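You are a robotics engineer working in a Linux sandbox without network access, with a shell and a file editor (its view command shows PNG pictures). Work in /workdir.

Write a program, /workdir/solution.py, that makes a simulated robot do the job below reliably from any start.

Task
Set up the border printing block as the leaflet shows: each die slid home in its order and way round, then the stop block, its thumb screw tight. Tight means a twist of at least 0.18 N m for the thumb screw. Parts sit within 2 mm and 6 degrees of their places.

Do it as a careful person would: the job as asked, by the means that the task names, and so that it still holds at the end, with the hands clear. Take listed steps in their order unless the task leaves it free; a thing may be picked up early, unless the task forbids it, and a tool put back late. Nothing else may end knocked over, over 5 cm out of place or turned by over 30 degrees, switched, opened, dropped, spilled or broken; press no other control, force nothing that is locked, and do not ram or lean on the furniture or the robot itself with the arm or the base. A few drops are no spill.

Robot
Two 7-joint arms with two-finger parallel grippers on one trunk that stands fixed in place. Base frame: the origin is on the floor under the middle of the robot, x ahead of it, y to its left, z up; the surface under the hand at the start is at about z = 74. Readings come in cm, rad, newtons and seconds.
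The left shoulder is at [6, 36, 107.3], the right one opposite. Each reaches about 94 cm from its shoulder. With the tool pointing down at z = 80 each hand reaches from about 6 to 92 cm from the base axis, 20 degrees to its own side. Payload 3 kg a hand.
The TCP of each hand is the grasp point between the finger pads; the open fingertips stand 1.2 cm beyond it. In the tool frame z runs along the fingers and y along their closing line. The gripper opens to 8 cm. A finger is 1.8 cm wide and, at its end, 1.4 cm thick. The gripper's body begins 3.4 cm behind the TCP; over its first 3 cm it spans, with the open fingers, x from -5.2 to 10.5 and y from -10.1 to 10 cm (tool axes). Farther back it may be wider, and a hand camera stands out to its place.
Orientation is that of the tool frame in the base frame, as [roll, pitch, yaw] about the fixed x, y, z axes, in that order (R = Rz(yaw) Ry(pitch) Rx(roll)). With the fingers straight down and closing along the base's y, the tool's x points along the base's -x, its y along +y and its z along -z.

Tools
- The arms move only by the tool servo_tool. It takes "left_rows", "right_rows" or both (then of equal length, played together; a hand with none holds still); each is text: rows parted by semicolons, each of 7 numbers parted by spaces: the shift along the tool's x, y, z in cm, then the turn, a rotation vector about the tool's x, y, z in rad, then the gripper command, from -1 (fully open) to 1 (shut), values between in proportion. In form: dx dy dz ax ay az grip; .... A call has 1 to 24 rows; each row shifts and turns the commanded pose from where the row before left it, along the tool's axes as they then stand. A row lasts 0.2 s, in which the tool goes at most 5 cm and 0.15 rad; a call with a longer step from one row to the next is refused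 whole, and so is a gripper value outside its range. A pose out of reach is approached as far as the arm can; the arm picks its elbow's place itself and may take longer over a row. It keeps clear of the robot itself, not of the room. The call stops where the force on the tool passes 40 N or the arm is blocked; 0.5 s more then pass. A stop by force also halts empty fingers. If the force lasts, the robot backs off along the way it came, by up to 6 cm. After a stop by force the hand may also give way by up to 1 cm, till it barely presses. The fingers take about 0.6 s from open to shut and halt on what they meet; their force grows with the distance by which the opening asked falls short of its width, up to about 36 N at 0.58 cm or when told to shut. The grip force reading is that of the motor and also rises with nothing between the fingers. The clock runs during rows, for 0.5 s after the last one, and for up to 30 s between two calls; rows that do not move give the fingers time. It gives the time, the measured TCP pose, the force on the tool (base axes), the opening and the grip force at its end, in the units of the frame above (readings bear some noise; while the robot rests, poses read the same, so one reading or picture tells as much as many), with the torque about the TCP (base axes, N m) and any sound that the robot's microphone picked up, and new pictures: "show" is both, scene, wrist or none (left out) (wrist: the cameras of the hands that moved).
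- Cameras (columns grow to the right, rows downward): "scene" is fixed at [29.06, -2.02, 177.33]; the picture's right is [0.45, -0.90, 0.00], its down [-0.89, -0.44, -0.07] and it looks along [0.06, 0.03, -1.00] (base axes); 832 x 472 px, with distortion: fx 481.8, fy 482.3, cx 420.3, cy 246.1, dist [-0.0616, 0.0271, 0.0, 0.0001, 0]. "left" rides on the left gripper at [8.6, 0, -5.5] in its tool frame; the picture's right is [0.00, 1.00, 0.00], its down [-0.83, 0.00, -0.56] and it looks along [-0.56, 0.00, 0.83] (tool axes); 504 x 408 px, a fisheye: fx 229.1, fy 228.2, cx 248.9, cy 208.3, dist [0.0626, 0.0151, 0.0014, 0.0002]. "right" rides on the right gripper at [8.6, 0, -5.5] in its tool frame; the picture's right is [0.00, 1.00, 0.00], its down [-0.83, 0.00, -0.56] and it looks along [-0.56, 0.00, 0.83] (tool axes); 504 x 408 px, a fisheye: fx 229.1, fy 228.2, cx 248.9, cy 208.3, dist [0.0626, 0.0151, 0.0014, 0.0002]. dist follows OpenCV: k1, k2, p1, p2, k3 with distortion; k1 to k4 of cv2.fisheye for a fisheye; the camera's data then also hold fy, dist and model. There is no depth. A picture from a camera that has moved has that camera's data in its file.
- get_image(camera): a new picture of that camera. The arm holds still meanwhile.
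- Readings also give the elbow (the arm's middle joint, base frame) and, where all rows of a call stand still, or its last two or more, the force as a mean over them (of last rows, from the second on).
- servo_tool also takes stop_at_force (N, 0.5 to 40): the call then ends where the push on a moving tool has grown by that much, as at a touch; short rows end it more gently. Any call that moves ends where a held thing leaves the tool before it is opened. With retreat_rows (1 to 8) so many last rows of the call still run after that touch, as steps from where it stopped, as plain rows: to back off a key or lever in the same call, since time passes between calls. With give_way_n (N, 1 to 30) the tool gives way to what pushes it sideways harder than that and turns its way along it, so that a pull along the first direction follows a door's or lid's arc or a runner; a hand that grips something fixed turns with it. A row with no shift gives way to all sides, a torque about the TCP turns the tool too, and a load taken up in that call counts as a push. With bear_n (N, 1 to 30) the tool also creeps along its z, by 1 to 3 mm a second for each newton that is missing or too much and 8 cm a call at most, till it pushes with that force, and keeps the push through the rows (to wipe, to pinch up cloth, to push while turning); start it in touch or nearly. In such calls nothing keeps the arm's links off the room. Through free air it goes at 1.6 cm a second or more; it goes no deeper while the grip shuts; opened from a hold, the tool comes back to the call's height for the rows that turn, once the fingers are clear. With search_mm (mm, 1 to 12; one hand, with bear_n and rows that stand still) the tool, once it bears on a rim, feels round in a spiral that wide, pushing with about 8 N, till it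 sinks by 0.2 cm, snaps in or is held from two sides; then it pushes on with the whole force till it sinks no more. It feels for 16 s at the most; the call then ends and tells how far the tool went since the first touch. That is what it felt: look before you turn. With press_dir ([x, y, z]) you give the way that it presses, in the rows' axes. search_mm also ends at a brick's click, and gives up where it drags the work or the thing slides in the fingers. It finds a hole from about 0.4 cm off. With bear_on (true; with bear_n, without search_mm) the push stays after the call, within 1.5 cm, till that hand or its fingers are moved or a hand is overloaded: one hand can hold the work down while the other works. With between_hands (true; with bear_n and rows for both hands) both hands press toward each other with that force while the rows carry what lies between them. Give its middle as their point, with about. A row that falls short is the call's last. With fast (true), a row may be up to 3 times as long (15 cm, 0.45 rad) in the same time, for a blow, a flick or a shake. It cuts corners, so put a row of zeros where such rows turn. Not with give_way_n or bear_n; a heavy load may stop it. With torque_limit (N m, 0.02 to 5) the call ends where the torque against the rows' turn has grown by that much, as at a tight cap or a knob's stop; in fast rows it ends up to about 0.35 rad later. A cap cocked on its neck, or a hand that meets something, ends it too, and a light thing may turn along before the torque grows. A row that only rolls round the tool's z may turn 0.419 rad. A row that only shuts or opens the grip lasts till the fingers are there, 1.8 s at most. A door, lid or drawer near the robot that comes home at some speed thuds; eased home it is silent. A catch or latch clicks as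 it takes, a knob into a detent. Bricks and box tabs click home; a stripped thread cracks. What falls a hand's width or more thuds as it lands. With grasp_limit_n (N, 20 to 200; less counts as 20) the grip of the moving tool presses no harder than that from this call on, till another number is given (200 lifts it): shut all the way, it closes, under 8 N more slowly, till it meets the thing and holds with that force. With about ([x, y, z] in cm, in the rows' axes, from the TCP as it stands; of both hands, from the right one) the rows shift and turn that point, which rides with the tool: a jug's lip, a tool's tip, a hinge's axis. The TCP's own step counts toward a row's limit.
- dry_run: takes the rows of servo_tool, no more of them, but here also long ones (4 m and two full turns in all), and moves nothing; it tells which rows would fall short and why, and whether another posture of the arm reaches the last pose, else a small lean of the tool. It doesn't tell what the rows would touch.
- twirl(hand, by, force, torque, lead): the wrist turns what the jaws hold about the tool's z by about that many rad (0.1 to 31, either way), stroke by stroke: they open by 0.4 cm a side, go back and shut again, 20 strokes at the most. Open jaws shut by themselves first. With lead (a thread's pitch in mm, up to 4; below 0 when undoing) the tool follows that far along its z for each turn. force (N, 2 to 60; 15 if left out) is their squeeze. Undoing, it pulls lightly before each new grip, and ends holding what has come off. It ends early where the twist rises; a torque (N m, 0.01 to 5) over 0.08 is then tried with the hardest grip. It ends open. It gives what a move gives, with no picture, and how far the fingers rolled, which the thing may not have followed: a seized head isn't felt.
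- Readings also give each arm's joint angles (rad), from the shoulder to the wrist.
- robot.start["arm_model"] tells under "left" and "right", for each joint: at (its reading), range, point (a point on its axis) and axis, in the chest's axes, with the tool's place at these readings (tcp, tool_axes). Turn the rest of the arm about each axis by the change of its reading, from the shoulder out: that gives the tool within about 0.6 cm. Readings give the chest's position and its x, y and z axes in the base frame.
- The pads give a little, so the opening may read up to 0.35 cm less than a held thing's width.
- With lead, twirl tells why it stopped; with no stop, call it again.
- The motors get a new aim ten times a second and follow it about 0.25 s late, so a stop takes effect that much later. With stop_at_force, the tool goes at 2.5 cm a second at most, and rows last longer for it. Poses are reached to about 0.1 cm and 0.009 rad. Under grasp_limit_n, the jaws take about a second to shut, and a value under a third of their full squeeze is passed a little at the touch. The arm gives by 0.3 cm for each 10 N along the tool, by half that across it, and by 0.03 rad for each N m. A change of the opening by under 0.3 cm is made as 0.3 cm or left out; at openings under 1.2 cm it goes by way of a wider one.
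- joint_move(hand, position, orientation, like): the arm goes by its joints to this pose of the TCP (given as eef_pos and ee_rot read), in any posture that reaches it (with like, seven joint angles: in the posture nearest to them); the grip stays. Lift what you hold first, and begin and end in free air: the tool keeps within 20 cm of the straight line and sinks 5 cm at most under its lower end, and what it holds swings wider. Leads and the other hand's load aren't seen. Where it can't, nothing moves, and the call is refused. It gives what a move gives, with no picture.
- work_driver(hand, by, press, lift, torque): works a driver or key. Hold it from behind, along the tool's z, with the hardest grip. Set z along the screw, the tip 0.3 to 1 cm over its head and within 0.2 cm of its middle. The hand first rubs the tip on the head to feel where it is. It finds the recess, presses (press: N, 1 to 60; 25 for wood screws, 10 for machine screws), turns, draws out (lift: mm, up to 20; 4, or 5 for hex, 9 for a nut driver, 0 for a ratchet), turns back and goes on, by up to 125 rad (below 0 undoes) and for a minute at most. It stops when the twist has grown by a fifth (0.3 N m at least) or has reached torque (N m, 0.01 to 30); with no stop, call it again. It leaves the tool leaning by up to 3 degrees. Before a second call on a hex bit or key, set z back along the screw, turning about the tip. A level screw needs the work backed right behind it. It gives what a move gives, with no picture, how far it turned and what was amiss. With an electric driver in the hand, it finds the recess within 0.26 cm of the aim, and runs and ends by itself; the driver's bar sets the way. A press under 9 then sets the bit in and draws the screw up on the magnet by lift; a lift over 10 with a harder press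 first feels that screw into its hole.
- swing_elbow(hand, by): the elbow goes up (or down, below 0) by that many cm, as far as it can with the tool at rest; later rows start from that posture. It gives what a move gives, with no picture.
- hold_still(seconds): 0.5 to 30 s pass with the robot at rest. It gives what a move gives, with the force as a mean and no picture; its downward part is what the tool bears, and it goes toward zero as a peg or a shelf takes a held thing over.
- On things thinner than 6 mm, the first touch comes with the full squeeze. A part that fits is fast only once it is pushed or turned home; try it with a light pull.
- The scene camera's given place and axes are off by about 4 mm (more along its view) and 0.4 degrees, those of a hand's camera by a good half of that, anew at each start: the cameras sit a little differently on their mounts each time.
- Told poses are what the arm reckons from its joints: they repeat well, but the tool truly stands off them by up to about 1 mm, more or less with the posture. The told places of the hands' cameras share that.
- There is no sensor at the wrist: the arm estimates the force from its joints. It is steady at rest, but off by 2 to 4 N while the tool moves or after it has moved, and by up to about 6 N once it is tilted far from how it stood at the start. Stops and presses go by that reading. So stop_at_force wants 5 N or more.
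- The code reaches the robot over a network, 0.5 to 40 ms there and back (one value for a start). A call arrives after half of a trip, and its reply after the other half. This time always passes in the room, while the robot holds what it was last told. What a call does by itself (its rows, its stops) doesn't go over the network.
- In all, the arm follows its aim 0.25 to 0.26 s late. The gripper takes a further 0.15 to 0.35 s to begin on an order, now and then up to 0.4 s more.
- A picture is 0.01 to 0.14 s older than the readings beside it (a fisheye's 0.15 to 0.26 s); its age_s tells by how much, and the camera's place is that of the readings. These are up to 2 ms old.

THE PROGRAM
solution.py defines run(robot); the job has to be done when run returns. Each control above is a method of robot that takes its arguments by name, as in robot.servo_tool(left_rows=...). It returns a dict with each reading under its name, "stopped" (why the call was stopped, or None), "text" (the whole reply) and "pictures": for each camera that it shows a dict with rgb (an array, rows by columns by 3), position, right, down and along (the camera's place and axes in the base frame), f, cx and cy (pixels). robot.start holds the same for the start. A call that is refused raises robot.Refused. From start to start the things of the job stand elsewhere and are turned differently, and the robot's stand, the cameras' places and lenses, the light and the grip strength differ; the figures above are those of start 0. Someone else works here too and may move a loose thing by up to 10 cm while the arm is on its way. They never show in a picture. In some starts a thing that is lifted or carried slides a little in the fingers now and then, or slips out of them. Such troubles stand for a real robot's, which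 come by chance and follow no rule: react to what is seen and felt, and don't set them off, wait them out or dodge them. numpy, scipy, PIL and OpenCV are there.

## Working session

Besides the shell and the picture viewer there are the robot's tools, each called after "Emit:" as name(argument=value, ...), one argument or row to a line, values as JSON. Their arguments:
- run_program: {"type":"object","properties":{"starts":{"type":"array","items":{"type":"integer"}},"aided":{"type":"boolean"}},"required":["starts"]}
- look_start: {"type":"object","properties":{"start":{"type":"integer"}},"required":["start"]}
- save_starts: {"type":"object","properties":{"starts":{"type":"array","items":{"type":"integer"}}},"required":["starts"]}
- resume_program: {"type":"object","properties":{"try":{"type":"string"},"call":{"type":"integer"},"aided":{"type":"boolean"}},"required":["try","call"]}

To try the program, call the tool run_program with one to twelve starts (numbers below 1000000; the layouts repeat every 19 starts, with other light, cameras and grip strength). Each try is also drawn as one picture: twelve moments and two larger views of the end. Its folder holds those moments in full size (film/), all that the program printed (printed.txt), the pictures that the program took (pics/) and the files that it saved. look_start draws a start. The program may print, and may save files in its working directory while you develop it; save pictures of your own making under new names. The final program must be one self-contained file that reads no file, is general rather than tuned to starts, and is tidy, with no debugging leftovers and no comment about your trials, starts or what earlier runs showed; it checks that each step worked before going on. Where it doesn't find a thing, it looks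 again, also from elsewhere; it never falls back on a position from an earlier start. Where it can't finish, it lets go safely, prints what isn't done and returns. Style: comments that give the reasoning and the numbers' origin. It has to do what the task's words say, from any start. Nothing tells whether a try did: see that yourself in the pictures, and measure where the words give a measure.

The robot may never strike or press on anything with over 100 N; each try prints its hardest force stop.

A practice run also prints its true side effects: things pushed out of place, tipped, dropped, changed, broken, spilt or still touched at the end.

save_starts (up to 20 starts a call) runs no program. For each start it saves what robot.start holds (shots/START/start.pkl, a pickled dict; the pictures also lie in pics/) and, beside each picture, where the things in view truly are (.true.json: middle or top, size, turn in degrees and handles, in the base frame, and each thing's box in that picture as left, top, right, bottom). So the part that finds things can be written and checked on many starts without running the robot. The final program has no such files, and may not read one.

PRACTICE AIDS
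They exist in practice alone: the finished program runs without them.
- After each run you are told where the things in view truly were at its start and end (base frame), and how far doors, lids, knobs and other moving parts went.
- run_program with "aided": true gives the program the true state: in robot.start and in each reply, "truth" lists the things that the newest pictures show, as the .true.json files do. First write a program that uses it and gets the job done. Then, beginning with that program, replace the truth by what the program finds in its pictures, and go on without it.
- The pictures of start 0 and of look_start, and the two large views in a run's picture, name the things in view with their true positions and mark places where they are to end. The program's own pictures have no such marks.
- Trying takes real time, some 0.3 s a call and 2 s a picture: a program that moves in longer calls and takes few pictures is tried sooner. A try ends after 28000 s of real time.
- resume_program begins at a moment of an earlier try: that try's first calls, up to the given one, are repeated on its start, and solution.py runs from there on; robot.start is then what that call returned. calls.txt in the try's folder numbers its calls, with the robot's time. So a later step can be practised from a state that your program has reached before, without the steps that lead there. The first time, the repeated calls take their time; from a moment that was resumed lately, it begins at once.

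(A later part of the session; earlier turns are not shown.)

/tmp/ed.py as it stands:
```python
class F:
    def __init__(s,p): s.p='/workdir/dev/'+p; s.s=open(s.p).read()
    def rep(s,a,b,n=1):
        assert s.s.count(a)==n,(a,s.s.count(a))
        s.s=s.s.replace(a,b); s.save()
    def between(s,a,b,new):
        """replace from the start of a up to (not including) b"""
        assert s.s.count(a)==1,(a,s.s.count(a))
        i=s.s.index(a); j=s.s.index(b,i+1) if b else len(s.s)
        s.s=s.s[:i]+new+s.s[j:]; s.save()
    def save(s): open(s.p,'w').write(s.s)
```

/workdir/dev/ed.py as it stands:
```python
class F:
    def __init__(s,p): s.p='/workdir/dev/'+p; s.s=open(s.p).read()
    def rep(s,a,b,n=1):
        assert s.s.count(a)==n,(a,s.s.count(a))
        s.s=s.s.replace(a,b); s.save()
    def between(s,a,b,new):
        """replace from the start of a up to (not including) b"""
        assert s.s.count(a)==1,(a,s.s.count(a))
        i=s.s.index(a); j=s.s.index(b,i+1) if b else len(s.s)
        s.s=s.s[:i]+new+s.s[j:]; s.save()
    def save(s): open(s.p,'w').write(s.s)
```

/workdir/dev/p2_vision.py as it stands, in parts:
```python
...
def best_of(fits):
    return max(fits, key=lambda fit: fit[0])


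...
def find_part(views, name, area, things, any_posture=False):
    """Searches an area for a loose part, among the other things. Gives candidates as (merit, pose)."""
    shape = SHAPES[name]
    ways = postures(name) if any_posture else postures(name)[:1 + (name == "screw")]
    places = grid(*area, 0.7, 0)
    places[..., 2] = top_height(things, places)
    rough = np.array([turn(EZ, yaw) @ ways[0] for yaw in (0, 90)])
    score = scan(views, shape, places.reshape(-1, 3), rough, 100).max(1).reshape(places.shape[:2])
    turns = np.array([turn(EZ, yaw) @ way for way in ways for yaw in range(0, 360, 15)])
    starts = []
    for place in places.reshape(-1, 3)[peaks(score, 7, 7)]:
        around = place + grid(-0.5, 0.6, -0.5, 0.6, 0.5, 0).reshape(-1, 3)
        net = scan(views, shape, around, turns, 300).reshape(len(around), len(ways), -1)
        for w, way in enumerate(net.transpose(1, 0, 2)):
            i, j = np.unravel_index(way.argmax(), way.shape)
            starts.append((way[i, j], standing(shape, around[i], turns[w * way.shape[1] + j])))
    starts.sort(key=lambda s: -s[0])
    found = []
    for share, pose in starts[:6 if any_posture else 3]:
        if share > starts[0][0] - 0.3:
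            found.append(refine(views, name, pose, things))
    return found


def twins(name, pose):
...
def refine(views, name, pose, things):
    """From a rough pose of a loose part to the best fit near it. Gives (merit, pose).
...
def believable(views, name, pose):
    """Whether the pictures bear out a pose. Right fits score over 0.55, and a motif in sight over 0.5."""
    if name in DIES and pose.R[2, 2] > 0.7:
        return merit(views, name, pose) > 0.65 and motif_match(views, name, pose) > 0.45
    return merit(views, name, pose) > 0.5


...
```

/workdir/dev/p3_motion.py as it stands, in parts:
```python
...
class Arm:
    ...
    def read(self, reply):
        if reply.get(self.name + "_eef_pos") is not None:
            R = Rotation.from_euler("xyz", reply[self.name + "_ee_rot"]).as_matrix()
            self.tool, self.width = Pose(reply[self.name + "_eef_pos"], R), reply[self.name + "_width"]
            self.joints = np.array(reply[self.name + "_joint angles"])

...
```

```bash
cd /workdir; sed -n 400,800p dev/p4_job.py; cat dev/tail.py dev/t10.py dev/lab.py dev/build.sh
```

```text
    def grip(self, arm, name, grasp):
        """Shuts the fingers. The pads give, so the opening reads up to 0.35 cm under the part's width."""
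        self.fingers(arm, 0)
        if not -0.4 < arm.width - grasp.width < 0.07:
            self.fingers(arm, max(arm.width, grasp.width) + 1.2)
            raise Mishap(f"the fingers did not close on the {name}")
        arm.holds, arm.grasp, arm.grip_width = name, grasp.tool.inv(), arm.width
        self.things[name] = arm.tool @ arm.grasp

    def take(self, name, plan):
        tool = plan.part @ plan.grasp.tool
        if self.creep(plan.arm, tool) and np.linalg.norm(plan.arm.tool.p - tool.p) > 0.25:
            raise Mishap(f"the hand met something on its way down to the {name}")
        self.grip(plan.arm, name, plan.grasp)

    def lift(self, name, plan):
        """Lifts the gripped part. True if it can go on; if not, it is put down for a better grasp."""
        self.rise(plan.arm)
        if plan.grasp.width != SHANK:       # a screw held by its shank is hidden behind the fingers
            self.check_grasp(plan.arm)
        if plan.later is None:
            self.put_down(plan.arm)
        return plan.later is not None

    def check_grasp(self, arm, views=None):
        """Measures how the part sits in the fingers, as it may have slid. Gives the pictures."""
        views, last = views or [self.look(arm)], self.things[arm.holds]
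        score, pose = fit_held(views, arm.holds, last, arm.tool)
        if score < (0.2 if arm.holds == "stop" else 0.35):      # in the hand's shade light wood reads dark
            raise Mishap(f"the {arm.holds} sits badly in the fingers")
        if arm.holds == "screw" and len(views) == 1:
            # One picture gives the distance of so small a thing to 3 mm only: less than that is no slide.
            sight = unit(last(TIP * EZ) - views[0].camera.p)
            farther = (pose(TIP * EZ) - last(TIP * EZ)) @ sight
            pose = pose.moved(-sight * farther * (abs(farther) < 0.45))
        self.things[arm.holds], arm.grasp = pose, arm.tool.inv() @ pose
        return views

    def let_go(self, arm):
        arm.holds = None
        self.fingers(arm, arm.width + 1.4)
        self.rise(arm)

    def put_down(self, arm):
        """Sets what the hand holds on a free part of the mat."""
        name = arm.holds
        tool = self.free_place(arm, name, arm.grasp, True)
        if tool is None:
            raise Mishap(f"there is no place to put the {name} down")
        self.visit(arm, tool.moved(EZ * 6))
        self.move(arm, tool.moved(EZ * 1.5), step=1.5)
        self.creep(arm, tool, 0.2, 7)
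        self.let_go(arm)


# --------------------------------------------------------------------------------------------------
# The job
# --------------------------------------------------------------------------------------------------

# The fingertips end 0.2 cm short of the head's underside, so that they never meet the stop block.
BY_HEAD = Grasp(Pose((NECK + 1.4) * EZ, DOWN), 2 * HEAD_RADIUS, 0, True)


class Job(Handler):
    def __init__(self, robot):
        super().__init__(robot)
        self.tight = False
        self.goes = collections.Counter()

    def is_home(self, name):
        """The task allows 2 mm and 6 degrees. A picture tells the screw's height to 2 mm at best."""
        if not self.seated(name):
            return False
        shift, turned = self.misfit(name)
        if name == "screw":
            return self.tight and np.abs(shift[:2]).max() < 0.2 and shift[2] < 0.3 and turned < 6
        return np.abs(shift).max() < 0.2 and turned < 6

    def sight(self, arm, pushed=0):
        """Measures the held part and the holder in one picture, so that the camera's errors cancel."""
        views = self.check_grasp(arm)
        self.track_holder(views, pushed=pushed)
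        return views

    def inspect(self, name):
        """Looks at the holder from above and measures a part in it."""
        point = (self.things[name].p + self.things["holder"].p) / 2
        arm = min(self.arms, key=Arm.parked)
        self.track(name, [self.look_at(point, 10, [arm.split(arm.aim)[1], arm.easy_yaw(point)], [arm])])

    def lower(self, arm, place, grasp):
        """Brings the held part over a place in the bay, sets it down there and grips it anew."""
        def aligned(height):
            return (self.things["holder"] @ place @ arm.grasp.inv()).moved(EZ * height)

        name = arm.holds
        for height, go in ((4.3, self.visit), (1.5, self.move)):        # over the dies; then over the lips
            for _ in range(3):
                go(arm, aligned(height))
                self.sight(arm)
                if np.linalg.norm(aligned(height).p - arm.tool.p) < 0.6:
                    break
        if self.clearance(arm, aligned(0.2), arm.width + 0.8, [name]) < -0.1:
            raise Mishap(f"the {name} has slid too far in the fingers")
        self.settle(arm, aligned(0.7))
        self.creep(arm, arm.aim.moved(EZ * -0.67), 0.15, 7)
        if arm.tool.p[2] - aligned(0).p[2] > 0.3:       # the bay's walls are 0.3 high
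            raise Mishap(f"the {name} does not go down into the bay")
        # Let go and gripped anew, the part stands flat on the floor however it hung in the fingers.
        arm.holds = None
        self.fingers(arm, grasp.width + 0.7)
        self.creep(arm, self.things["holder"] @ place @ grasp.tool, 0.3)
        self.grip(arm, name, grasp)

    def slide(self, arm, place):
        """Slides the held part along the channel and 2 mm beyond its place.

        The holder is loose and gives way to 1 N, so neither the end nor a jam can be felt. The 2 mm
        shove it along, which makes sure of the end, and pictures on the way show a jam. A die's foot
        has 1 mm under the lips, and lifted by that it would carry the holder off, so it is kept down.
        """
        height = arm.tool.p[2] - MAT_Z - 0.03
        self.sight(arm)
        for _ in range(8):
            holder, part = self.things["holder"], self.in_holder(arm.holds)
            now = holder.inv() @ arm.tool
            askew = (heading(part.R[:, 0]) + 90) % 180 - 90
            self.settle(arm, holder @ Pose((now.p[0], now.p[1] - part.p[1], height), turn(EZ, -askew) @ now.R))
            left = part.p[0] - place.p[0] + 0.2
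            stretch = left if left < 4.6 else 3.4 if part.p[0] > LIP_END else 4
            if self.creep(arm, arm.aim.moved(-holder.R[:, 0] * stretch), 0.45, 16):
                raise Mishap(f"the {arm.holds} sticks in the channel")
            if stretch == left:
                return
            self.sight(arm, pushed=stretch)
            if (holder.inv() @ self.things["holder"]).p[0] < -0.8:
                raise Mishap(f"the {arm.holds} drags the holder along")

    def fit_block(self, name):
        """One go at a die or the stop block: into the bay, and from there along the channel."""
        plan = self.approach(name)
        arm, place, ready = plan.arm, self.places[name], self.ready(name) and plan.later is not None
        if name in DIES and self.seated(name) and not ready and self.in_holder(name).p[0] < LIP_END + DIE_LENGTH / 2:
            raise Mishap(f"no hand can slide the {name} on")
        self.take(name, plan)
        if not ready:
            if not self.lift(name, plan):
                return
            self.lower(arm, self.in_bay(name), plan.grasp)
        self.slide(arm, place)
        self.let_go(arm)
        self.inspect(name)

    def hand_over(self, giver, taker):
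        """The giver, holding the shank, offers the head; the taker grips it along its fingers."""
        lean = 90 - angle(giver.grasp.R[:, 2], EZ) / 2      # both lean alike, cameras down and outward
        R = turn(EX, -giver.side * lean) @ facing(-90 * giver.side)

        def meeting(screw, back=0):
            axis, level = screw.R[:, 2], facing(-90 * taker.side)[:, 1]
            return Pose(screw(BY_HEAD.tool.p + back * EZ), tool_axes(unit(level - axis * (level @ axis)), -axis))

        def viewing(screw):
            """Two places for the taker's camera, 7 cm apart so that they tell the distance."""
            return meeting(screw, 6.5).moved(-6 * EX), meeting(screw, 3)

        def suits(offer):
            poses = *viewing(offer @ giver.grasp), meeting(offer @ giver.grasp)
            return (self.clearance(giver, offer, 1) > 0.8
                    and all(self.clearance(taker, pose, 5, ["hand", "screw"]) > 0.8 for pose in poses)
                    and self.reaches(giver, offer) and self.reaches(taker, *poses))

        # Between the robot and the holder, and as low as there is room, in case the screw drops.
        x, y, _ = self.things["holder"].p
        offers = (Pose((x - nearer, aside, z) - R @ giver.grasp.p, R)
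                  for nearer, aside in ((10, np.clip(y, -4, 4)), (10, 0), (4, 0), (16, 0), (4, 6), (4, -6))
                  for z in np.arange(MAT_Z + 7, MAT_Z + 22, 1.5))
        self.park(taker)
        offer = next(filter(suits, offers), None)
        if offer is None:
            raise Mishap("the hands find no place to meet")
        self.travel(giver, offer)
        # The giver's camera sees the screw from behind and in shade; the taker's has the head full face.
        taker.opening = 5
        for _ in range(3):
            expected, views = self.things["screw"], []
            for pose in viewing(expected):
                self.travel(taker, pose)
                views.append(self.look(taker))
            self.check_grasp(giver, views)
            if np.linalg.norm(meeting(self.things["screw"]).p - meeting(expected).p) < 0.5:
                break
        self.move(taker, meeting(self.things["screw"], 2), step=1)
        self.creep(taker, meeting(self.things["screw"]), 0.3)
        self.grip(taker, "screw", BY_HEAD)
        giver.holds = None
        self.fingers(giver, 2.5)
        self.move(giver, giver.aim @ Pose(-2.5 * EZ), (giver.aim @ Pose(-8 * EZ)).moved(EY * 4 * giver.side), step=2)
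        self.park(giver)

    def over_thread(self):
        """The driving hand's orientation: upright, the camera outside the open end, clear of the helper."""
        return facing(heading(-self.things["holder"].R[:, 0]))

    def insert_screw(self, arm):
        """Lowers the screw through the stop block until its tip stands in the mouth of the thread."""
        def aligned(depth):
            """The tool's pose that has the screw upright, its tip this deep in the stop block's hole."""
            axis = self.over_thread() @ arm.grasp.R[:, 2]
            R = toward(axis, EZ) @ self.over_thread()
            return Pose(self.things["stop"]((STOP_HOLE, 0, STOP_HEIGHT / 2 - depth)) - R @ arm.grasp(TIP * EZ), R)

        def depth():
            return aligned(0).p[2] - arm.tool.p[2]

        self.check_grasp(arm)
        for height, go in ((3, self.visit), (0.8, self.move)):
            for _ in range(3):
                go(arm, aligned(-height))
                self.things["stop"] = fit_seated(self.sight(arm), "stop", [self.things["stop"]])[1]
                if np.linalg.norm(aligned(-height).p - arm.tool.p) < 0.4:
                    break
        for _ in range(4):
            self.settle(arm, aligned(-0.35))
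            self.creep(arm, arm.aim.moved(-1.2 * EZ), 0.15, 6)
            if depth() > 0.5:
                break
            # It stands beside the hole. There its tip is as high as the block's top, which tells its distance.
            views = self.sight(arm)
            self.things["stop"] = fit_seated(views, "stop", [self.things["stop"]])[1]
            tip = self.things["screw"](TIP * EZ)
            shift = at_height(views[0].camera.p, tip, self.things["stop"](STOP_HEIGHT / 2 * EZ)[2]) - tip
            arm.grasp = arm.tool.inv() @ self.things["screw"].moved(shift)
            self.move(arm, arm.aim.moved(0.6 * EZ), step=0.5)
        # The stop block is loose, so the shank can draw its hole over the thread.
        offset = self.things["holder"](HOLE * EX) - self.things["stop"](STOP_HOLE * EX)
        if depth() > 0.5:
            self.creep(arm, arm.aim.moved(offset * (1, 1, 0) - EZ * (STOP_HEIGHT + 0.3 - depth())), 0.15, 7)
        if depth() < STOP_HEIGHT - 0.4:
            raise Mishap("the screw does not go through the stop block")
        arm.holds = None
        self.fingers(arm, 2 * HEAD_RADIUS + 1.4)
        self.move(arm, arm.aim.moved(2 * EZ), step=1)

    def hold_holder(self, arm):
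        """Grips the holder at its closed end, the camera outward, so that it cannot turn with the screw."""
        def seat(height):
            return (self.things["holder"] @ Pose((-10, 0, 1.75), DOWN)).moved(EZ * height)

        arm.opening = 8
        self.travel(arm, seat(6.5))
        self.track_holder([self.look(arm)])
        self.move(arm, seat(4), step=1.5)
        self.creep(arm, seat(0))
        self.fingers(arm, 0)
        if abs(arm.width - 5.6) > 0.4:
            raise Mishap("the fingers did not close on the holder")

    def tighten(self, driver, helper):
        """Turns the screw down with the tool's axis on the screw's, while the other hand holds the holder."""
        def on_head(height):
            """The grasp of the screw that is this far above its seat."""
            return Pose(self.things["holder"](self.places["screw"](BY_HEAD.tool.p + height * EZ)), self.over_thread())

        def grip_at(height):
            driver.opening = 2 * HEAD_RADIUS + 1.4
            self.move(driver, on_head(height))
            self.settle(driver, on_head(height))

        driver.opening = 2 * HEAD_RADIUS + 1.4
        self.visit(driver, on_head(2.8))
        self.hold_holder(helper)
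        self.move(driver, on_head(2.8), step=1)
        if not self.track("screw", [self.look(driver)]) or not self.seated("screw"):
            raise Mishap("the screw is not in its hole")
        self.move(driver, on_head(2.1), step=1)
        self.creep(driver, on_head(0.3), 0.3)
        # It has 6 turns of 1 mm to go, and each call makes 2. The twist is felt to about 0.1 N m, so 0.3 is
        # asked for the task's 0.18, and one more call follows in case it was felt too early.
        felt = 0
        for _ in range(7):
            grip_at(0.2)
            stopped = self.note(self.robot.twirl(hand=driver.name, by=12.5, force=15, torque=0.3, lead=1.0))
            driver.aim = driver.tool
            if stopped and "twist" not in stopped and "too hard" not in stopped:
                raise Mishap(f"the screw can't be turned: {stopped}")
            felt += bool(stopped or felt)
            if felt == 2:
                break
        if felt:
            # A last nip in the full grip, which slips at about 0.4 N m (over 30 N of friction at 1.3 cm).
            grip_at(0.05)
            self.fingers(driver, 0)
            self.tight = abs(driver.width - 2 * HEAD_RADIUS) < 0.3
            self.play({driver: driver.through([driver.aim.nudged(0.25 * np.eye(6)[5])], 1, 2)})
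        self.let_go(driver)
        self.let_go(helper)
        self.park(helper)

    def fit_screw(self, name):
        helper = self.helper()
        driver = self.other(helper)
        plan = None if self.seated(name) else self.approach(name)
        if plan:
            self.take(name, plan)
            if not self.lift(name, plan):
                return
            self.hand_over(helper, driver)
            self.insert_screw(driver)
        self.tighten(driver, helper)
        self.inspect(name)

    def recover(self):
        """After a mishap: draws the empty hands back, and puts down a part that is held in the air."""
        for arm in sorted(self.arms, key=lambda arm: bool(arm.holds)):
            if arm.holds and self.things[arm.holds].p[2] > MAT_Z + FLOOR + 1:
                self.rise(arm)
                self.put_down(arm)
            elif not arm.parked():
                self.let_go(arm)

    def persist(self, step, done, goes):
        """Repeats a step until it has worked. A refused call or a fit that breaks down is a mishap too."""
        trouble = None
        for _ in range(goes):
            try:
                if trouble:
                    self.recover()
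                trouble = None
                step()
                if done():
                    return True
            except Exception as mishap:
                trouble = repr(mishap)
                print("Trouble:", mishap)
        return False

    def fit(self, name):
        """One go at a part. Other things may have been moved too, so every third go starts from a survey."""
        self.goes[name] += 1
        if self.goes[name] % 3 == 0:
            self.survey()
        if name == "screw":
            self.fit_screw(name)
        else:
            self.fit_block(name)

    def withdraw(self):
        """Parks the arms. What could not be put away is lowered until it touches, and let go there."""
        for arm in sorted(self.arms, key=lambda arm: not arm.holds):
            if arm.holds:
                self.creep(arm, arm.aim.moved(EZ * (TABLE_Z + 1.3 - arm.aim.p[2])), force=7)
                self.let_go(arm)
            if "leaflet" in self.things:
                self.park(arm)

    def check_all(self):
        """A last look at the whole block, from both sides."""
        point, along = self.things["holder"].p, heading(self.things["holder"].R[:, 0])
        views = [self.look_at(point, 11, list(along + yaw + np.array([0, 30, -30, 60, -60]))) for yaw in (90, -90)]
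        self.track_holder(views)
        for name in filter(self.seated, self.places):
            score, self.things[name] = fit_seated(views, name, [self.things[name]])
            if score < 0.4:
                del self.things[name]

    def run(self):
        if self.persist(self.prepare, lambda: True, 3):
            if all(self.persist(lambda: self.fit(name), lambda: self.is_home(name), 9) for name in self.places):
                self.persist(self.check_all, lambda: all(map(self.is_home, self.places)), 2)
            else:
                self.persist(self.recover, lambda: True, 1)
        self.persist(self.withdraw, lambda: True, 2)
        undone = [name for name in PARTS if name not in self.places or not self.is_home(name)]
        print("Not in place or not tight: " + ", ".join(undone) if undone else "The block is set up.")


def run(robot):
    Job(robot).run()


# ---- development hooks ----
import pickle, sys, traceback, time
_lastq = {}; _LOG = []; _T = {}; _clock = [0]; _out = open('dev.txt', 'w'); _ncall = [0]
_NM = {'stop block':'stop','thumb screw':'screw','die holder':'holder','screw rest':'rest','grey project board':'mat','printing block leaflet':'leaflet'}
def dbg(*a):
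    print('[%d %.0f]' % (_ncall[0], _clock[0]), *a, file=_out, flush=True)
def _f(v, n=2): return np.round(v, n).tolist()
def _ps(p): return '%s %s' % (_f(p.p), _f(Rotation.from_matrix(p.R).as_euler('ZYX', degrees=True), 1))
class _R:
    def __init__(s, r): s.r = r; s.start = r.start; s.Refused = r.Refused
    def __getattr__(s, n):
        f = getattr(s.r, n)
        def g(**k):
            o = f(**k); _ncall[0] += 1
            if o.get('clock') is not None: _clock[0] = o['clock']
            for h in ('left', 'right'):
                q = o.get(h + '_joint angles')
                if q and (max(abs(q[0]), abs(q[2])) > 1.7 or n == 'joint_move' and k['hand'] == h) and n != 'get_image' and _ncall[0] - _lastq.get(h, -99) > 8: dbg('JOINTS', n, h, q); _lastq[h] = _ncall[0]
            if n == 'joint_move': dbg('joint_move', k['hand'], _f(k['like']))
            for t in o.get('truth', []) or []: _T[_NM.get(t['name'], t['name'].split()[0])] = t
            if o.get('stopped'): dbg('STOPPED', n, o['stopped'][:90], [v for k, v in o.items() if 'ft_force' in k or 'width' in k])
            if 'sound' in o.get('text', '') or 'heard' in o.get('text', ''): dbg('SOUND', [l for l in o['text'].split('\n') if 'sound' in l or 'heard' in l])
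            if n == 'dry_run' and 'fall short' in str([k for k, v in o.items() if v]): dbg('dry', o['text'][:160])
            if n == 'twirl': dbg(n, o.get('fingers rolled'), o[k['hand'] + '_eef_pos'])
            return o
        return g
def _wrap(cls, name, after=None):
    f = getattr(cls, name)
    def g(self, *a, **k):
        t = time.process_time(); r = f(self, *a, **k)
        dbg(name, after(self, r, *a, **k) if after else '', '(%.1fs)' % (time.process_time() - t))
        return r
    setattr(cls, name, g)
def _err(s, n):
    if n not in s.things: return n + ' unknown'
    p = s.things[n]; o = '%s %s' % (n, _ps(p))
    if n in _T:
        c = p(SHAPES[n].middle * (n != 'screw')); o += ' ERR %s yaw %s tilt %s' % (_f(c - _T[n]['centre']), _T[n]['yaw'], _T[n]['tilt'])
    return o
_look = Workplace.look
def look(self, arm):
    v = _look(self, arm)
    _LOG.append(dict(call=_ncall[0], hand=arm.name, rgb=cv2.imencode('.png', np.uint8(v.rgb), [16, 1])[1], told=(v.told.p, v.told.R), focal=v.focal, centre=v.centre, lens=v.lens,
                     tools=[(a.tool.p, a.tool.R, a.width) for a in self.arms], mounts={k: m.copy() for k, m in self.mounts.items()},
                     things={n: (p.p, p.R) for n, p in self.things.items()}, truth=dict(_T), holds=arm.holds, by=sys._getframe(1).f_code.co_name + '<' + sys._getframe(2).f_code.co_name))
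    v.index = len(_LOG) - 1
    return v
Workplace.look = look
_wrap(Bench, 'calibrate', lambda s, r, arm: _f(s.mounts[arm.name], 3))
_wrap(Bench, 'track_holder', lambda s, r, views, *a, **k: 'v%d ' % views[0].index + _err(s, 'holder') + ' c %.2f e %.2f' % (colour_share(views, SHAPES['holder'], r), edge_match(views, SHAPES['holder'], r)))
_wrap(Bench, 'spot', lambda s, r, n, views, area: 'v%d ' % views[0].index + _err(s, n) + (' %.2f' % merit(views, n, s.things[n]) if r else ''))
_wrap(Bench, 'track', lambda s, r, n, views: 'v%d %s ' % (views[-1].index, r) + _err(s, n) + (' %.2f' % merit(views[-1:], n, s.things[n]) if n in s.things else ''))
_wrap(Handler, 'plan', lambda s, r, n, *a: r and '%s %s direct %s cost %.1f open %.1f tool %s' % (n, r.arm.name, r.later is not None, r.cost, r.opening, _ps(r.part @ r.grasp.tool)))
_wrap(Handler, 'grip', lambda s, r, arm, n, g: '%s %.2f' % (n, arm.width))
_wrap(Handler, 'check_grasp', lambda s, r, arm, *a: 'v%d %s m %.2f e %.2f ' % (r[-1].index, _ps(arm.grasp), merit(r, arm.holds, s.things[arm.holds]), edge_match(r, SHAPES[arm.holds], s.things[arm.holds])) + arm.holds + ' ERR' + _err(s, arm.holds).partition('ERR')[2])
_wrap(Job, 'check_all', lambda s, r: ' '.join('%s %s %.1f' % (n, _f(s.misfit(n)[0]), s.misfit(n)[1]) for n in s.places if n in s.things))
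_wrap(Handler, 'put_down'); _wrap(Bench, 'search'); _wrap(Job, 'recover'); _wrap(Job, 'hand_over'); _wrap(Job, 'hold_holder'); _wrap(Job, 'insert_screw', lambda s, r, a: _err(s, 'screw'))
_wrap(Job, 'inspect', lambda s, r, n: n in s.things and '%s %s %.1f' % (n, _f(s.misfit(n)[0]), s.misfit(n)[1]))
_print = print
def print(*a, **k):
    if 'file' not in k:
        dbg('PRINT', *a)
        if sys.exc_info()[0] not in (None, Mishap): dbg('BUG', traceback.format_exc()[-900:])
    _print(*a, **k)
_run = run
def run(robot):
    try:
        _run(_R(robot))
    except Exception:
        print(traceback.format_exc()[-900:])
    finally:
        pickle.dump(_LOG, open('views.pkl', 'wb')); print('clock', _clock[0], 'calls', _ncall[0], 'views', len(_LOG))
"""survey regression on logged overviews"""
import sys
exec(open('/workdir/dev/lab.py').read())
for run in sys.argv[1:]:
    L=log(run); k=next(i for i,e in enumerate(L) if 'lotus' in e['things'])
    j,_=job(run,k); truth={}
    for i in range(8): truth.update(L[i]['truth'])
    for n in PARTS: j.things.pop(n,None)
    views=[V(run,i,j.things) for i in range(8)]
    j.survey(views); out=[]
    for n in PARTS:
        if n not in j.things: out.append(n+' MISSING'); continue
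        p=j.things[n]; e=p(SHAPES[n].middle*(n!='screw'))-truth[n]['centre']
        dy=(heading(p.R[:,0])-truth[n]['yaw']+180)%360-180
        if n=='sun': dy=(dy+90)%180-90
        if np.abs(e).max()>0.35 or abs(angle(p.R[:,2],EZ)-truth[n]['tilt'])>6 or (n!='screw' and abs(dy)>6): out.append('%s %s tilt %.0f/%d dy %.0f'%(n,e.round(1),angle(p.R[:,2],EZ),truth[n]['tilt'],dy))
    print(run,out,flush=True)
"""Offline helpers: rebuild logged views, draw overlays."""
import os; os.environ['OMP_NUM_THREADS']='1'
import pickle, glob
exec(''.join(open('/workdir/dev/%s.py' % n).read() for n in ('p0_head','p1_shapes','p2_vision','p3_motion','p4_job')))
_C={}
def log(run):
    if run not in _C:
        d=run if os.path.isdir(run) else '/workdir/runs/'+run
        _C[run]=pickle.load(open(d+'/views.pkl','rb'))
    return _C[run]
def V(run,i,things=None,mounts=None):
    e=log(run)[i]
    rgb=cv2.imdecode(e['rgb'],1)
    p,R=e['told']
    pic=dict(rgb=rgb,position=p,right=R[:,0],down=R[:,1],along=R[:,2],f=e['focal'][0],fy=e['focal'][1],cx=e['centre'][0],cy=e['centre'][1],dist=e['lens'][:-1][::-1])
    th=things if things is not None else {n:Pose(*a) for n,a in e['things'].items()}
    v=View(pic,e['hand'],[(hand_shape(round(float(w),1)),Pose(p,R)) for p,R,w in e['tools']],mounts if mounts is not None else dict(log(run)[-1]['mounts']),th)
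    v.e=e
    return v
NM={'stop block':'stop','thumb screw':'screw','die holder':'holder','screw rest':'rest','grey project board':'mat','printing block leaflet':'leaflet'}
def ps(p): return '%s %s' % (np.round(p.p,2).tolist(), np.round(Rotation.from_matrix(p.R).as_euler('ZYX', degrees=True), 1).tolist())
def draw(v,items=(),at=None,r=70,k=3,label=''):
    im=cv2.resize(np.uint8(v.rgb),None,fx=k,fy=k,interpolation=cv2.INTER_CUBIC)
    cols=[(0,255,0),(255,0,255),(0,255,255),(255,255,0),(255,0,0)]
    for j,(n,pose) in enumerate(items):
        pts,_=v.edges(SHAPES[n],pose)
        for u in (v.pixels(v.camera.inv()(pts))+0.5)*k-0.5:
            cv2.circle(im,tuple(int(round(c)) for c in u),1,cols[j%5],-1)
    if at is not None:
        u=v.pixels(v.camera.inv()(np.array([at],float)))[0]
        im=cv2.getRectSubPix(im,(2*r*k,2*r*k),(float(u[0]*k),float(u[1]*k)))
    cv2.putText(im,label,(4,16),0,0.5,(255,255,255),1)
    return im
def sheet(ims,path='/tmp/o.png',cols=3):
    h=max(i.shape[0] for i in ims); w=max(i.shape[1] for i in ims)
    ims=[cv2.copyMakeBorder(i,0,h-i.shape[0],0,w-i.shape[1],0) for i in ims]
    while len(ims)%cols: ims.append(np.zeros_like(ims[0]))
    cv2.imwrite(path,np.vstack([np.hstack(ims[i:i+cols]) for i in range(0,len(ims),cols)])[...,::-1])
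class FakeRobot:
    Refused=RuntimeError
    def __init__(s,e):
        s.start={}
        for h,(p,R,w) in zip(('left','right'),e['tools']):
            s.start.update({h+'_eef_pos':p,h+'_ee_rot':Rotation.from_matrix(R).as_euler('xyz'),h+'_width':w,h+'_joint angles':[0]*7})
    def dry_run(s,**k): return {}
def job(run,i):
    v=V(run,i); j=Job(FakeRobot(v.e)); j.things=v.things; j.mounts=v.mounts
    for slot,name in enumerate(DIES): j.places[name]=Pose((END_WALL+(slot+0.5)*DIE_LENGTH,0,FLOOR))
    j.places["stop"] = Pose((STOP_PLACE, 0, FLOOR + STOP_HEIGHT / 2)); j.places["screw"] = Pose((HOLE, 0, SCREW_SEAT))
    j.park=lambda arm:None
    return j,v
def err(v,name,p): return np.round(p(SHAPES[name].middle*(name!='screw'))-v.e['truth'][name]['centre'],2).tolist(), round(angle(p.R[:,2],EZ)), v.e['truth'][name]['tilt']
cd /workdir/dev
if [ "$1" = final ]; then cat p0_head.py p1_shapes.py p2_vision.py p3_motion.py p4_job.py > ../solution.py; else cat p0_head.py p1_shapes.py p2_vision.py p3_motion.py p4_job.py tail.py > ../solution.py; fi
cd /tmp && python -c "exec(open('/workdir/solution.py').read())" && wc -l /workdir/solution.py
```

```bash
cd /workdir; python - <<'E'
exec(open('/workdir/dev/ed.py').read())
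f=F('/workdir/dev/p2_vision.py')
f.rep('''    starts.sort(key=lambda s: -s[0])
    found = []
    for share, pose in starts[:6 if any_posture else 3]:
        if share > starts[0][0] - 0.3:
            found.append(refine(views, name, pose, things))
    return found
''','''    starts.sort(key=lambda s: -s[0])
    found = []
    for rank, (share, pose) in enumerate(starts[:10]):
        # Colours alone may rank a look-alike first, so the lower ranks get a turn while nothing fits.
        if rank < (6 if any_posture else 3) and share > starts[0][0] - 0.3 or not believable(views, name, best_of(found)[1]):
            found.append(refine(views, name, pose, things))
    return found
''')
E
time python dev/t10.py 011_start8; ls runs
```

```text
011_start8 ['screw MISSING']
002_start1
003_start0
004_start0
005_start0
006_start19
006_start20
006_start21
006_start22
006_start23
006_start24
006_start25
006_start26
006_start27
006_start28
007_start29
007_start30
007_start31
007_start32
007_start33
007_start34
007_start35
007_start36
007_start37
008_start0
008_start3
009_start0
009_start3
010_start0
010_start3
011_start0
011_start13
011_start21
011_start3
011_start5
011_start8
012_start13
013_start13
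014_start21
014_start3
014_start39
014_start42
014_start44
014_start5
015_start3
016_start3Traceback (most recent call last):
  File "<stdin>", line 2, in <module>
  File "<string>", line 2, in __init__
FileNotFoundError: [Errno 2] No such file or directory: '/workdir/dev//workdir/dev/p2_vision.py'

real	1m8.190s
user	1m7.739s
sys	0m0.428s
```

```bash
cd /workdir; python - <<'E'
exec(open('/workdir/dev/ed.py').read())
f=F('p2_vision.py')
f.rep('''    found = []
    for share, pose in starts[:6 if any_posture else 3]:
        if share > starts[0][0] - 0.3:
            found.append(refine(views, name, pose, things))
    return found
''','''    found = []
    for rank, (share, pose) in enumerate(starts[:8]):
        # Colours alone may rank a look-alike first, so the lower ranks get a turn while nothing fits.
        favoured = rank < (6 if any_posture else 3) and share > starts[0][0] - 0.3
        if favoured or not believable(views, name, best_of(found)[1]):
            found.append(refine(views, name, pose, things))
    return found
''')
E
time python dev/t10.py 011_start8; sh dev/build.sh
```

```text
011_start8 []
1977 /workdir/solution.py
real	0m59.334s
user	0m58.934s
sys	0m0.376s
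```

Emit:
run_program(
  starts=[42,45,47,48,49,50],
  aided=true,
)

```text
start 42: the program ran to its end; ended at 1058 s after 425 calls; force stops 0; side effects: none; picture: runs/017_start42/film.png
truly, at the start (base frame, cm): lotus die middle [37.1, -30.9, 76.2], turned 114.0 degrees; fish die middle [54.4, 23.4, 76.2], turned 8.0 degrees; elephant die middle [48.2, -20.9, 76.2], turned -19.0 degrees; leaf die middle [45.8, 11.3, 76.2], turned 167.0 degrees; sun die middle [61.8, 10.2, 76.2], turned 179.0 degrees; stop block middle [57.5, -21.0, 75.5], turned -39.0 degrees; thumb screw middle [32.7, -2.2, 76.1], turned 19.0 degrees; screw rest middle [39.5, 24.0, 75.7], turned -90.0 degrees; printing block leaflet middle [79.7, -6.1, 87.3], turned -88.0 degrees; die holder middle [49.5, -4.0, 76.0], turned -90.0 degrees; grey project board middle [46.5, -4.0, 74.4], turned -90.0 degrees
truly, at the end (base frame, cm): lotus die middle [49.3, 5.9, 77.6], turned -91.0 degrees; fish die middle [49.3, 2.7, 77.6], turned -91.0 degrees; elephant die middle [49.2, -0.5, 77.6], turned -91.0 degrees; leaf die middle [49.2, -3.7, 77.6], turned -91.0 degrees; sun die middle [49.1, -6.9, 77.6], turned -91.0 degrees; stop block middle [49.0, -11.4, 76.9], turned -91.0 degrees; thumb screw middle [49.0, -12.8, 77.1], turned 84.0 degrees; screw rest middle [39.5, 24.0, 75.7], turned -90.0 degrees
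The leaflet shows: lotus, fish, elephant, leaf, sun
The block is set up.
clock 1058.3 calls 425 views 81

start 45: the program ran to its end; ended at 1013 s after 434 calls; force stops 0; side effects: none; picture: runs/017_start45/film.png
truly, at the start (base frame, cm): lotus die middle [46.9, -34.4, 76.2], turned -70.0 degrees; fish die middle [71.2, 11.1, 76.2], turned 24.0 degrees; elephant die middle [57.3, -24.2, 76.2], turned -124.0 degrees; leaf die middle [68.8, 0.0, 76.2], turned 115.0 degrees; sun die middle [70.2, -7.0, 76.2], turned -68.0 degrees; stop block middle [49.0, -15.3, 75.5], turned 111.0 degrees; thumb screw middle [50.2, -1.7, 76.1], turned -1.0 degrees; screw rest middle [49.5, 24.0, 75.7], turned -90.0 degrees; die holder middle [59.5, -4.0, 76.0], turned -90.0 degrees; grey project board middle [56.5, -4.0, 74.4], turned -90.0 degrees; printing block leaflet middle [89.4, -8.7, 87.3], turned -87.0 degrees
truly, at the end (base frame, cm): lotus die middle [59.9, 6.3, 77.6], turned -90.0 degrees; fish die middle [59.9, 3.1, 77.6], turned -90.0 degrees; elephant die middle [59.9, -0.1, 77.6], turned -90.0 degrees; leaf die middle [59.9, -3.3, 77.6], turned -90.0 degrees; sun die middle [60.0, -6.5, 77.6], turned -90.0 degrees; stop block middle [60.0, -11.1, 76.9], turned -89.0 degrees; thumb screw middle [60.0, -12.5, 77.1], turned 64.0 degrees; screw rest middle [49.5, 24.0, 75.7], turned -90.0 degrees
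The leaflet shows: lotus, fish, elephant, leaf, sun
The block is set up.
clock 1013.2 calls 434 views 85

start 47: the program ran to its end; ended at 1030 s after 460 calls; force stops 0; side effects: none; picture: runs/017_start47/film.png
truly, at the start (base frame, cm): lotus die middle [38.2, -12.5, 76.2], turned 168.0 degrees; fish die middle [31.0, 13.4, 76.2], turned 125.0 degrees; elephant die middle [47.7, -18.4, 76.2], turned 6.0 degrees; leaf die middle [30.1, -7.7, 76.2], turned -19.0 degrees; sun die middle [52.2, 26.4, 76.2], turned -111.0 degrees; stop block middle [62.4, 3.5, 75.5], turned 85.0 degrees; thumb screw middle [60.4, 20.3, 76.1], turned -40.0 degrees; screw rest middle [39.5, 29.0, 75.7], turned -90.0 degrees; printing block leaflet middle [79.9, -2.3, 87.3], turned -87.0 degrees; die holder middle [49.5, 1.0, 76.0], turned -90.0 degrees; grey project board middle [46.5, 1.0, 74.4], turned -90.0 degrees
truly, at the end (base frame, cm): lotus die middle [49.4, 11.0, 77.6], turned -90.0 degrees; fish die middle [49.4, 7.8, 77.6], turned -90.0 degrees; elephant die middle [49.4, 4.6, 77.6], turned -90.0 degrees; leaf die middle [49.5, 1.4, 77.6], turned -90.0 degrees; sun die middle [49.5, -1.8, 77.6], turned -90.0 degrees; stop block middle [49.5, -6.3, 76.9], turned -90.0 degrees; thumb screw middle [49.4, -7.8, 77.1], turned 63.0 degrees; screw rest middle [39.5, 29.0, 75.7], turned -90.0 degrees
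The leaflet shows: lotus, fish, elephant, leaf, sun
Trouble: the lotus slipped out
Trouble: the stop has slid too far in the fingers
The block is set up.
clock 1029.6 calls 460 views 88

start 48: the program ran to its end; ended at 977 s after 458 calls; force stops 1, the hardest at 40 N; side effects: none; picture: runs/017_start48/film.png
truly, at the start (base frame, cm): lotus die middle [43.0, -22.9, 76.2], turned 176.0 degrees; fish die middle [25.5, 19.0, 76.2], turned 81.0 degrees; elephant die middle [42.0, -15.8, 76.2], turned -142.0 degrees; leaf die middle [57.5, 24.4, 76.2], turned 180.0 degrees; sun die middle [58.7, 4.0, 76.1], turned -105.0 degrees; stop block middle [28.4, 2.1, 75.5], turned 179.0 degrees; thumb screw middle [51.2, 10.2, 76.1], turned -84.0 degrees; printing block leaflet middle [75.7, 3.1, 87.3], turned -92.0 degrees; die holder middle [44.5, 6.0, 76.0], turned -90.0 degrees; grey project board middle [41.5, 6.0, 74.4], turned -90.0 degrees; screw rest middle [34.5, 34.0, 75.7], turned -90.0 degrees
truly, at the end (base frame, cm): lotus die middle [44.7, 16.6, 77.6], turned -91.0 degrees; fish die middle [44.6, 13.4, 77.6], turned -91.0 degrees; elephant die middle [44.6, 10.2, 77.6], turned -91.0 degrees; leaf die middle [44.5, 7.0, 77.6], turned -91.0 degrees; sun die middle [44.5, 3.8, 77.6], turned -91.0 degrees; stop block middle [44.4, -0.7, 76.9], turned -91.0 degrees; thumb screw middle [44.4, -2.2, 77.1], turned 85.0 degrees; screw rest middle [34.5, 34.0, 75.7], turned -90.0 degrees
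The leaflet shows: lotus, fish, elephant, leaf, sun
The block is set up.
clock 977.1 calls 458 views 82

start 49: the program ran to its end; ended at 1014 s after 432 calls; force stops 0; side effects: none; picture: runs/017_start49/film.png
truly, at the start (base frame, cm): lotus die middle [58.6, -35.7, 76.2], turned -161.0 degrees; fish die middle [76.8, -12.1, 76.2], turned 45.0 degrees; elephant die middle [52.6, -29.4, 76.2], turned -36.0 degrees; leaf die middle [61.1, 3.5, 76.2], turned 46.0 degrees; sun die middle [54.5, -4.5, 76.2], turned -99.0 degrees; stop block middle [75.1, -36.3, 75.5], turned 139.0 degrees; thumb screw middle [46.4, -9.6, 76.1], turned 124.0 degrees; screw rest middle [54.5, 14.0, 75.7], turned -90.0 degrees; grey project board middle [61.5, -14.0, 74.4], turned -90.0 degrees; die holder middle [64.5, -14.0, 76.0], turned -90.0 degrees
truly, at the end (base frame, cm): lotus die middle [64.2, -2.7, 77.6], turned -89.0 degrees; fish die middle [64.3, -5.9, 77.6], turned -89.0 degrees; elephant die middle [64.4, -9.1, 77.6], turned -89.0 degrees; leaf die middle [64.4, -12.3, 77.6], turned -89.0 degrees; sun die middle [64.5, -15.5, 77.6], turned -89.0 degrees; stop block middle [64.6, -20.2, 76.9], turned -89.0 degrees; thumb screw middle [64.6, -21.5, 77.1], turned 83.0 degrees
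The leaflet shows: lotus, fish, elephant, leaf, sun
Trouble: the fish drags the holder along
The block is set up.
clock 1014.0 calls 432 views 84

start 50: the program ran to its end; ended at 968 s after 434 calls; force stops 0; side effects: none; picture: runs/017_start50/film.png
truly, at the start (base frame, cm): lotus die middle [41.0, -29.7, 76.2], turned 66.0 degrees; fish die middle [35.6, -1.7, 76.2], turned -90.0 degrees; elephant die middle [46.1, -36.1, 76.2], turned 92.0 degrees; leaf die middle [46.5, -8.8, 76.2], turned 130.0 degrees; sun die middle [64.9, -10.2, 76.2], turned 105.0 degrees; stop block middle [45.0, -17.9, 75.5], turned 38.0 degrees; thumb screw middle [67.7, 13.2, 76.1], turned 53.0 degrees; screw rest middle [44.5, 19.0, 75.7], turned -90.0 degrees; die holder middle [54.5, -9.0, 76.0], turned -90.0 degrees; grey project board middle [51.5, -9.0, 74.4], turned -90.0 degrees; printing block leaflet middle [82.2, -12.2, 87.3], turned -87.0 degrees
truly, at the end (base frame, cm): lotus die middle [54.4, 1.8, 77.6], turned -89.0 degrees; fish die middle [54.4, -1.4, 77.6], turned -89.0 degrees; elephant die middle [54.4, -4.6, 77.6], turned -89.0 degrees; leaf die middle [54.5, -7.8, 77.6], turned -89.0 degrees; sun die middle [54.5, -11.0, 77.6], turned 91.0 degrees; stop block middle [54.5, -15.6, 76.9], turned -89.0 degrees; thumb screw middle [54.6, -17.0, 77.1], turned 68.0 degrees; screw rest middle [44.5, 19.0, 75.7], turned -90.0 degrees
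The leaflet shows: lotus, fish, elephant, leaf, sun
The block is set up.
clock 967.8 calls 434 views 83
```

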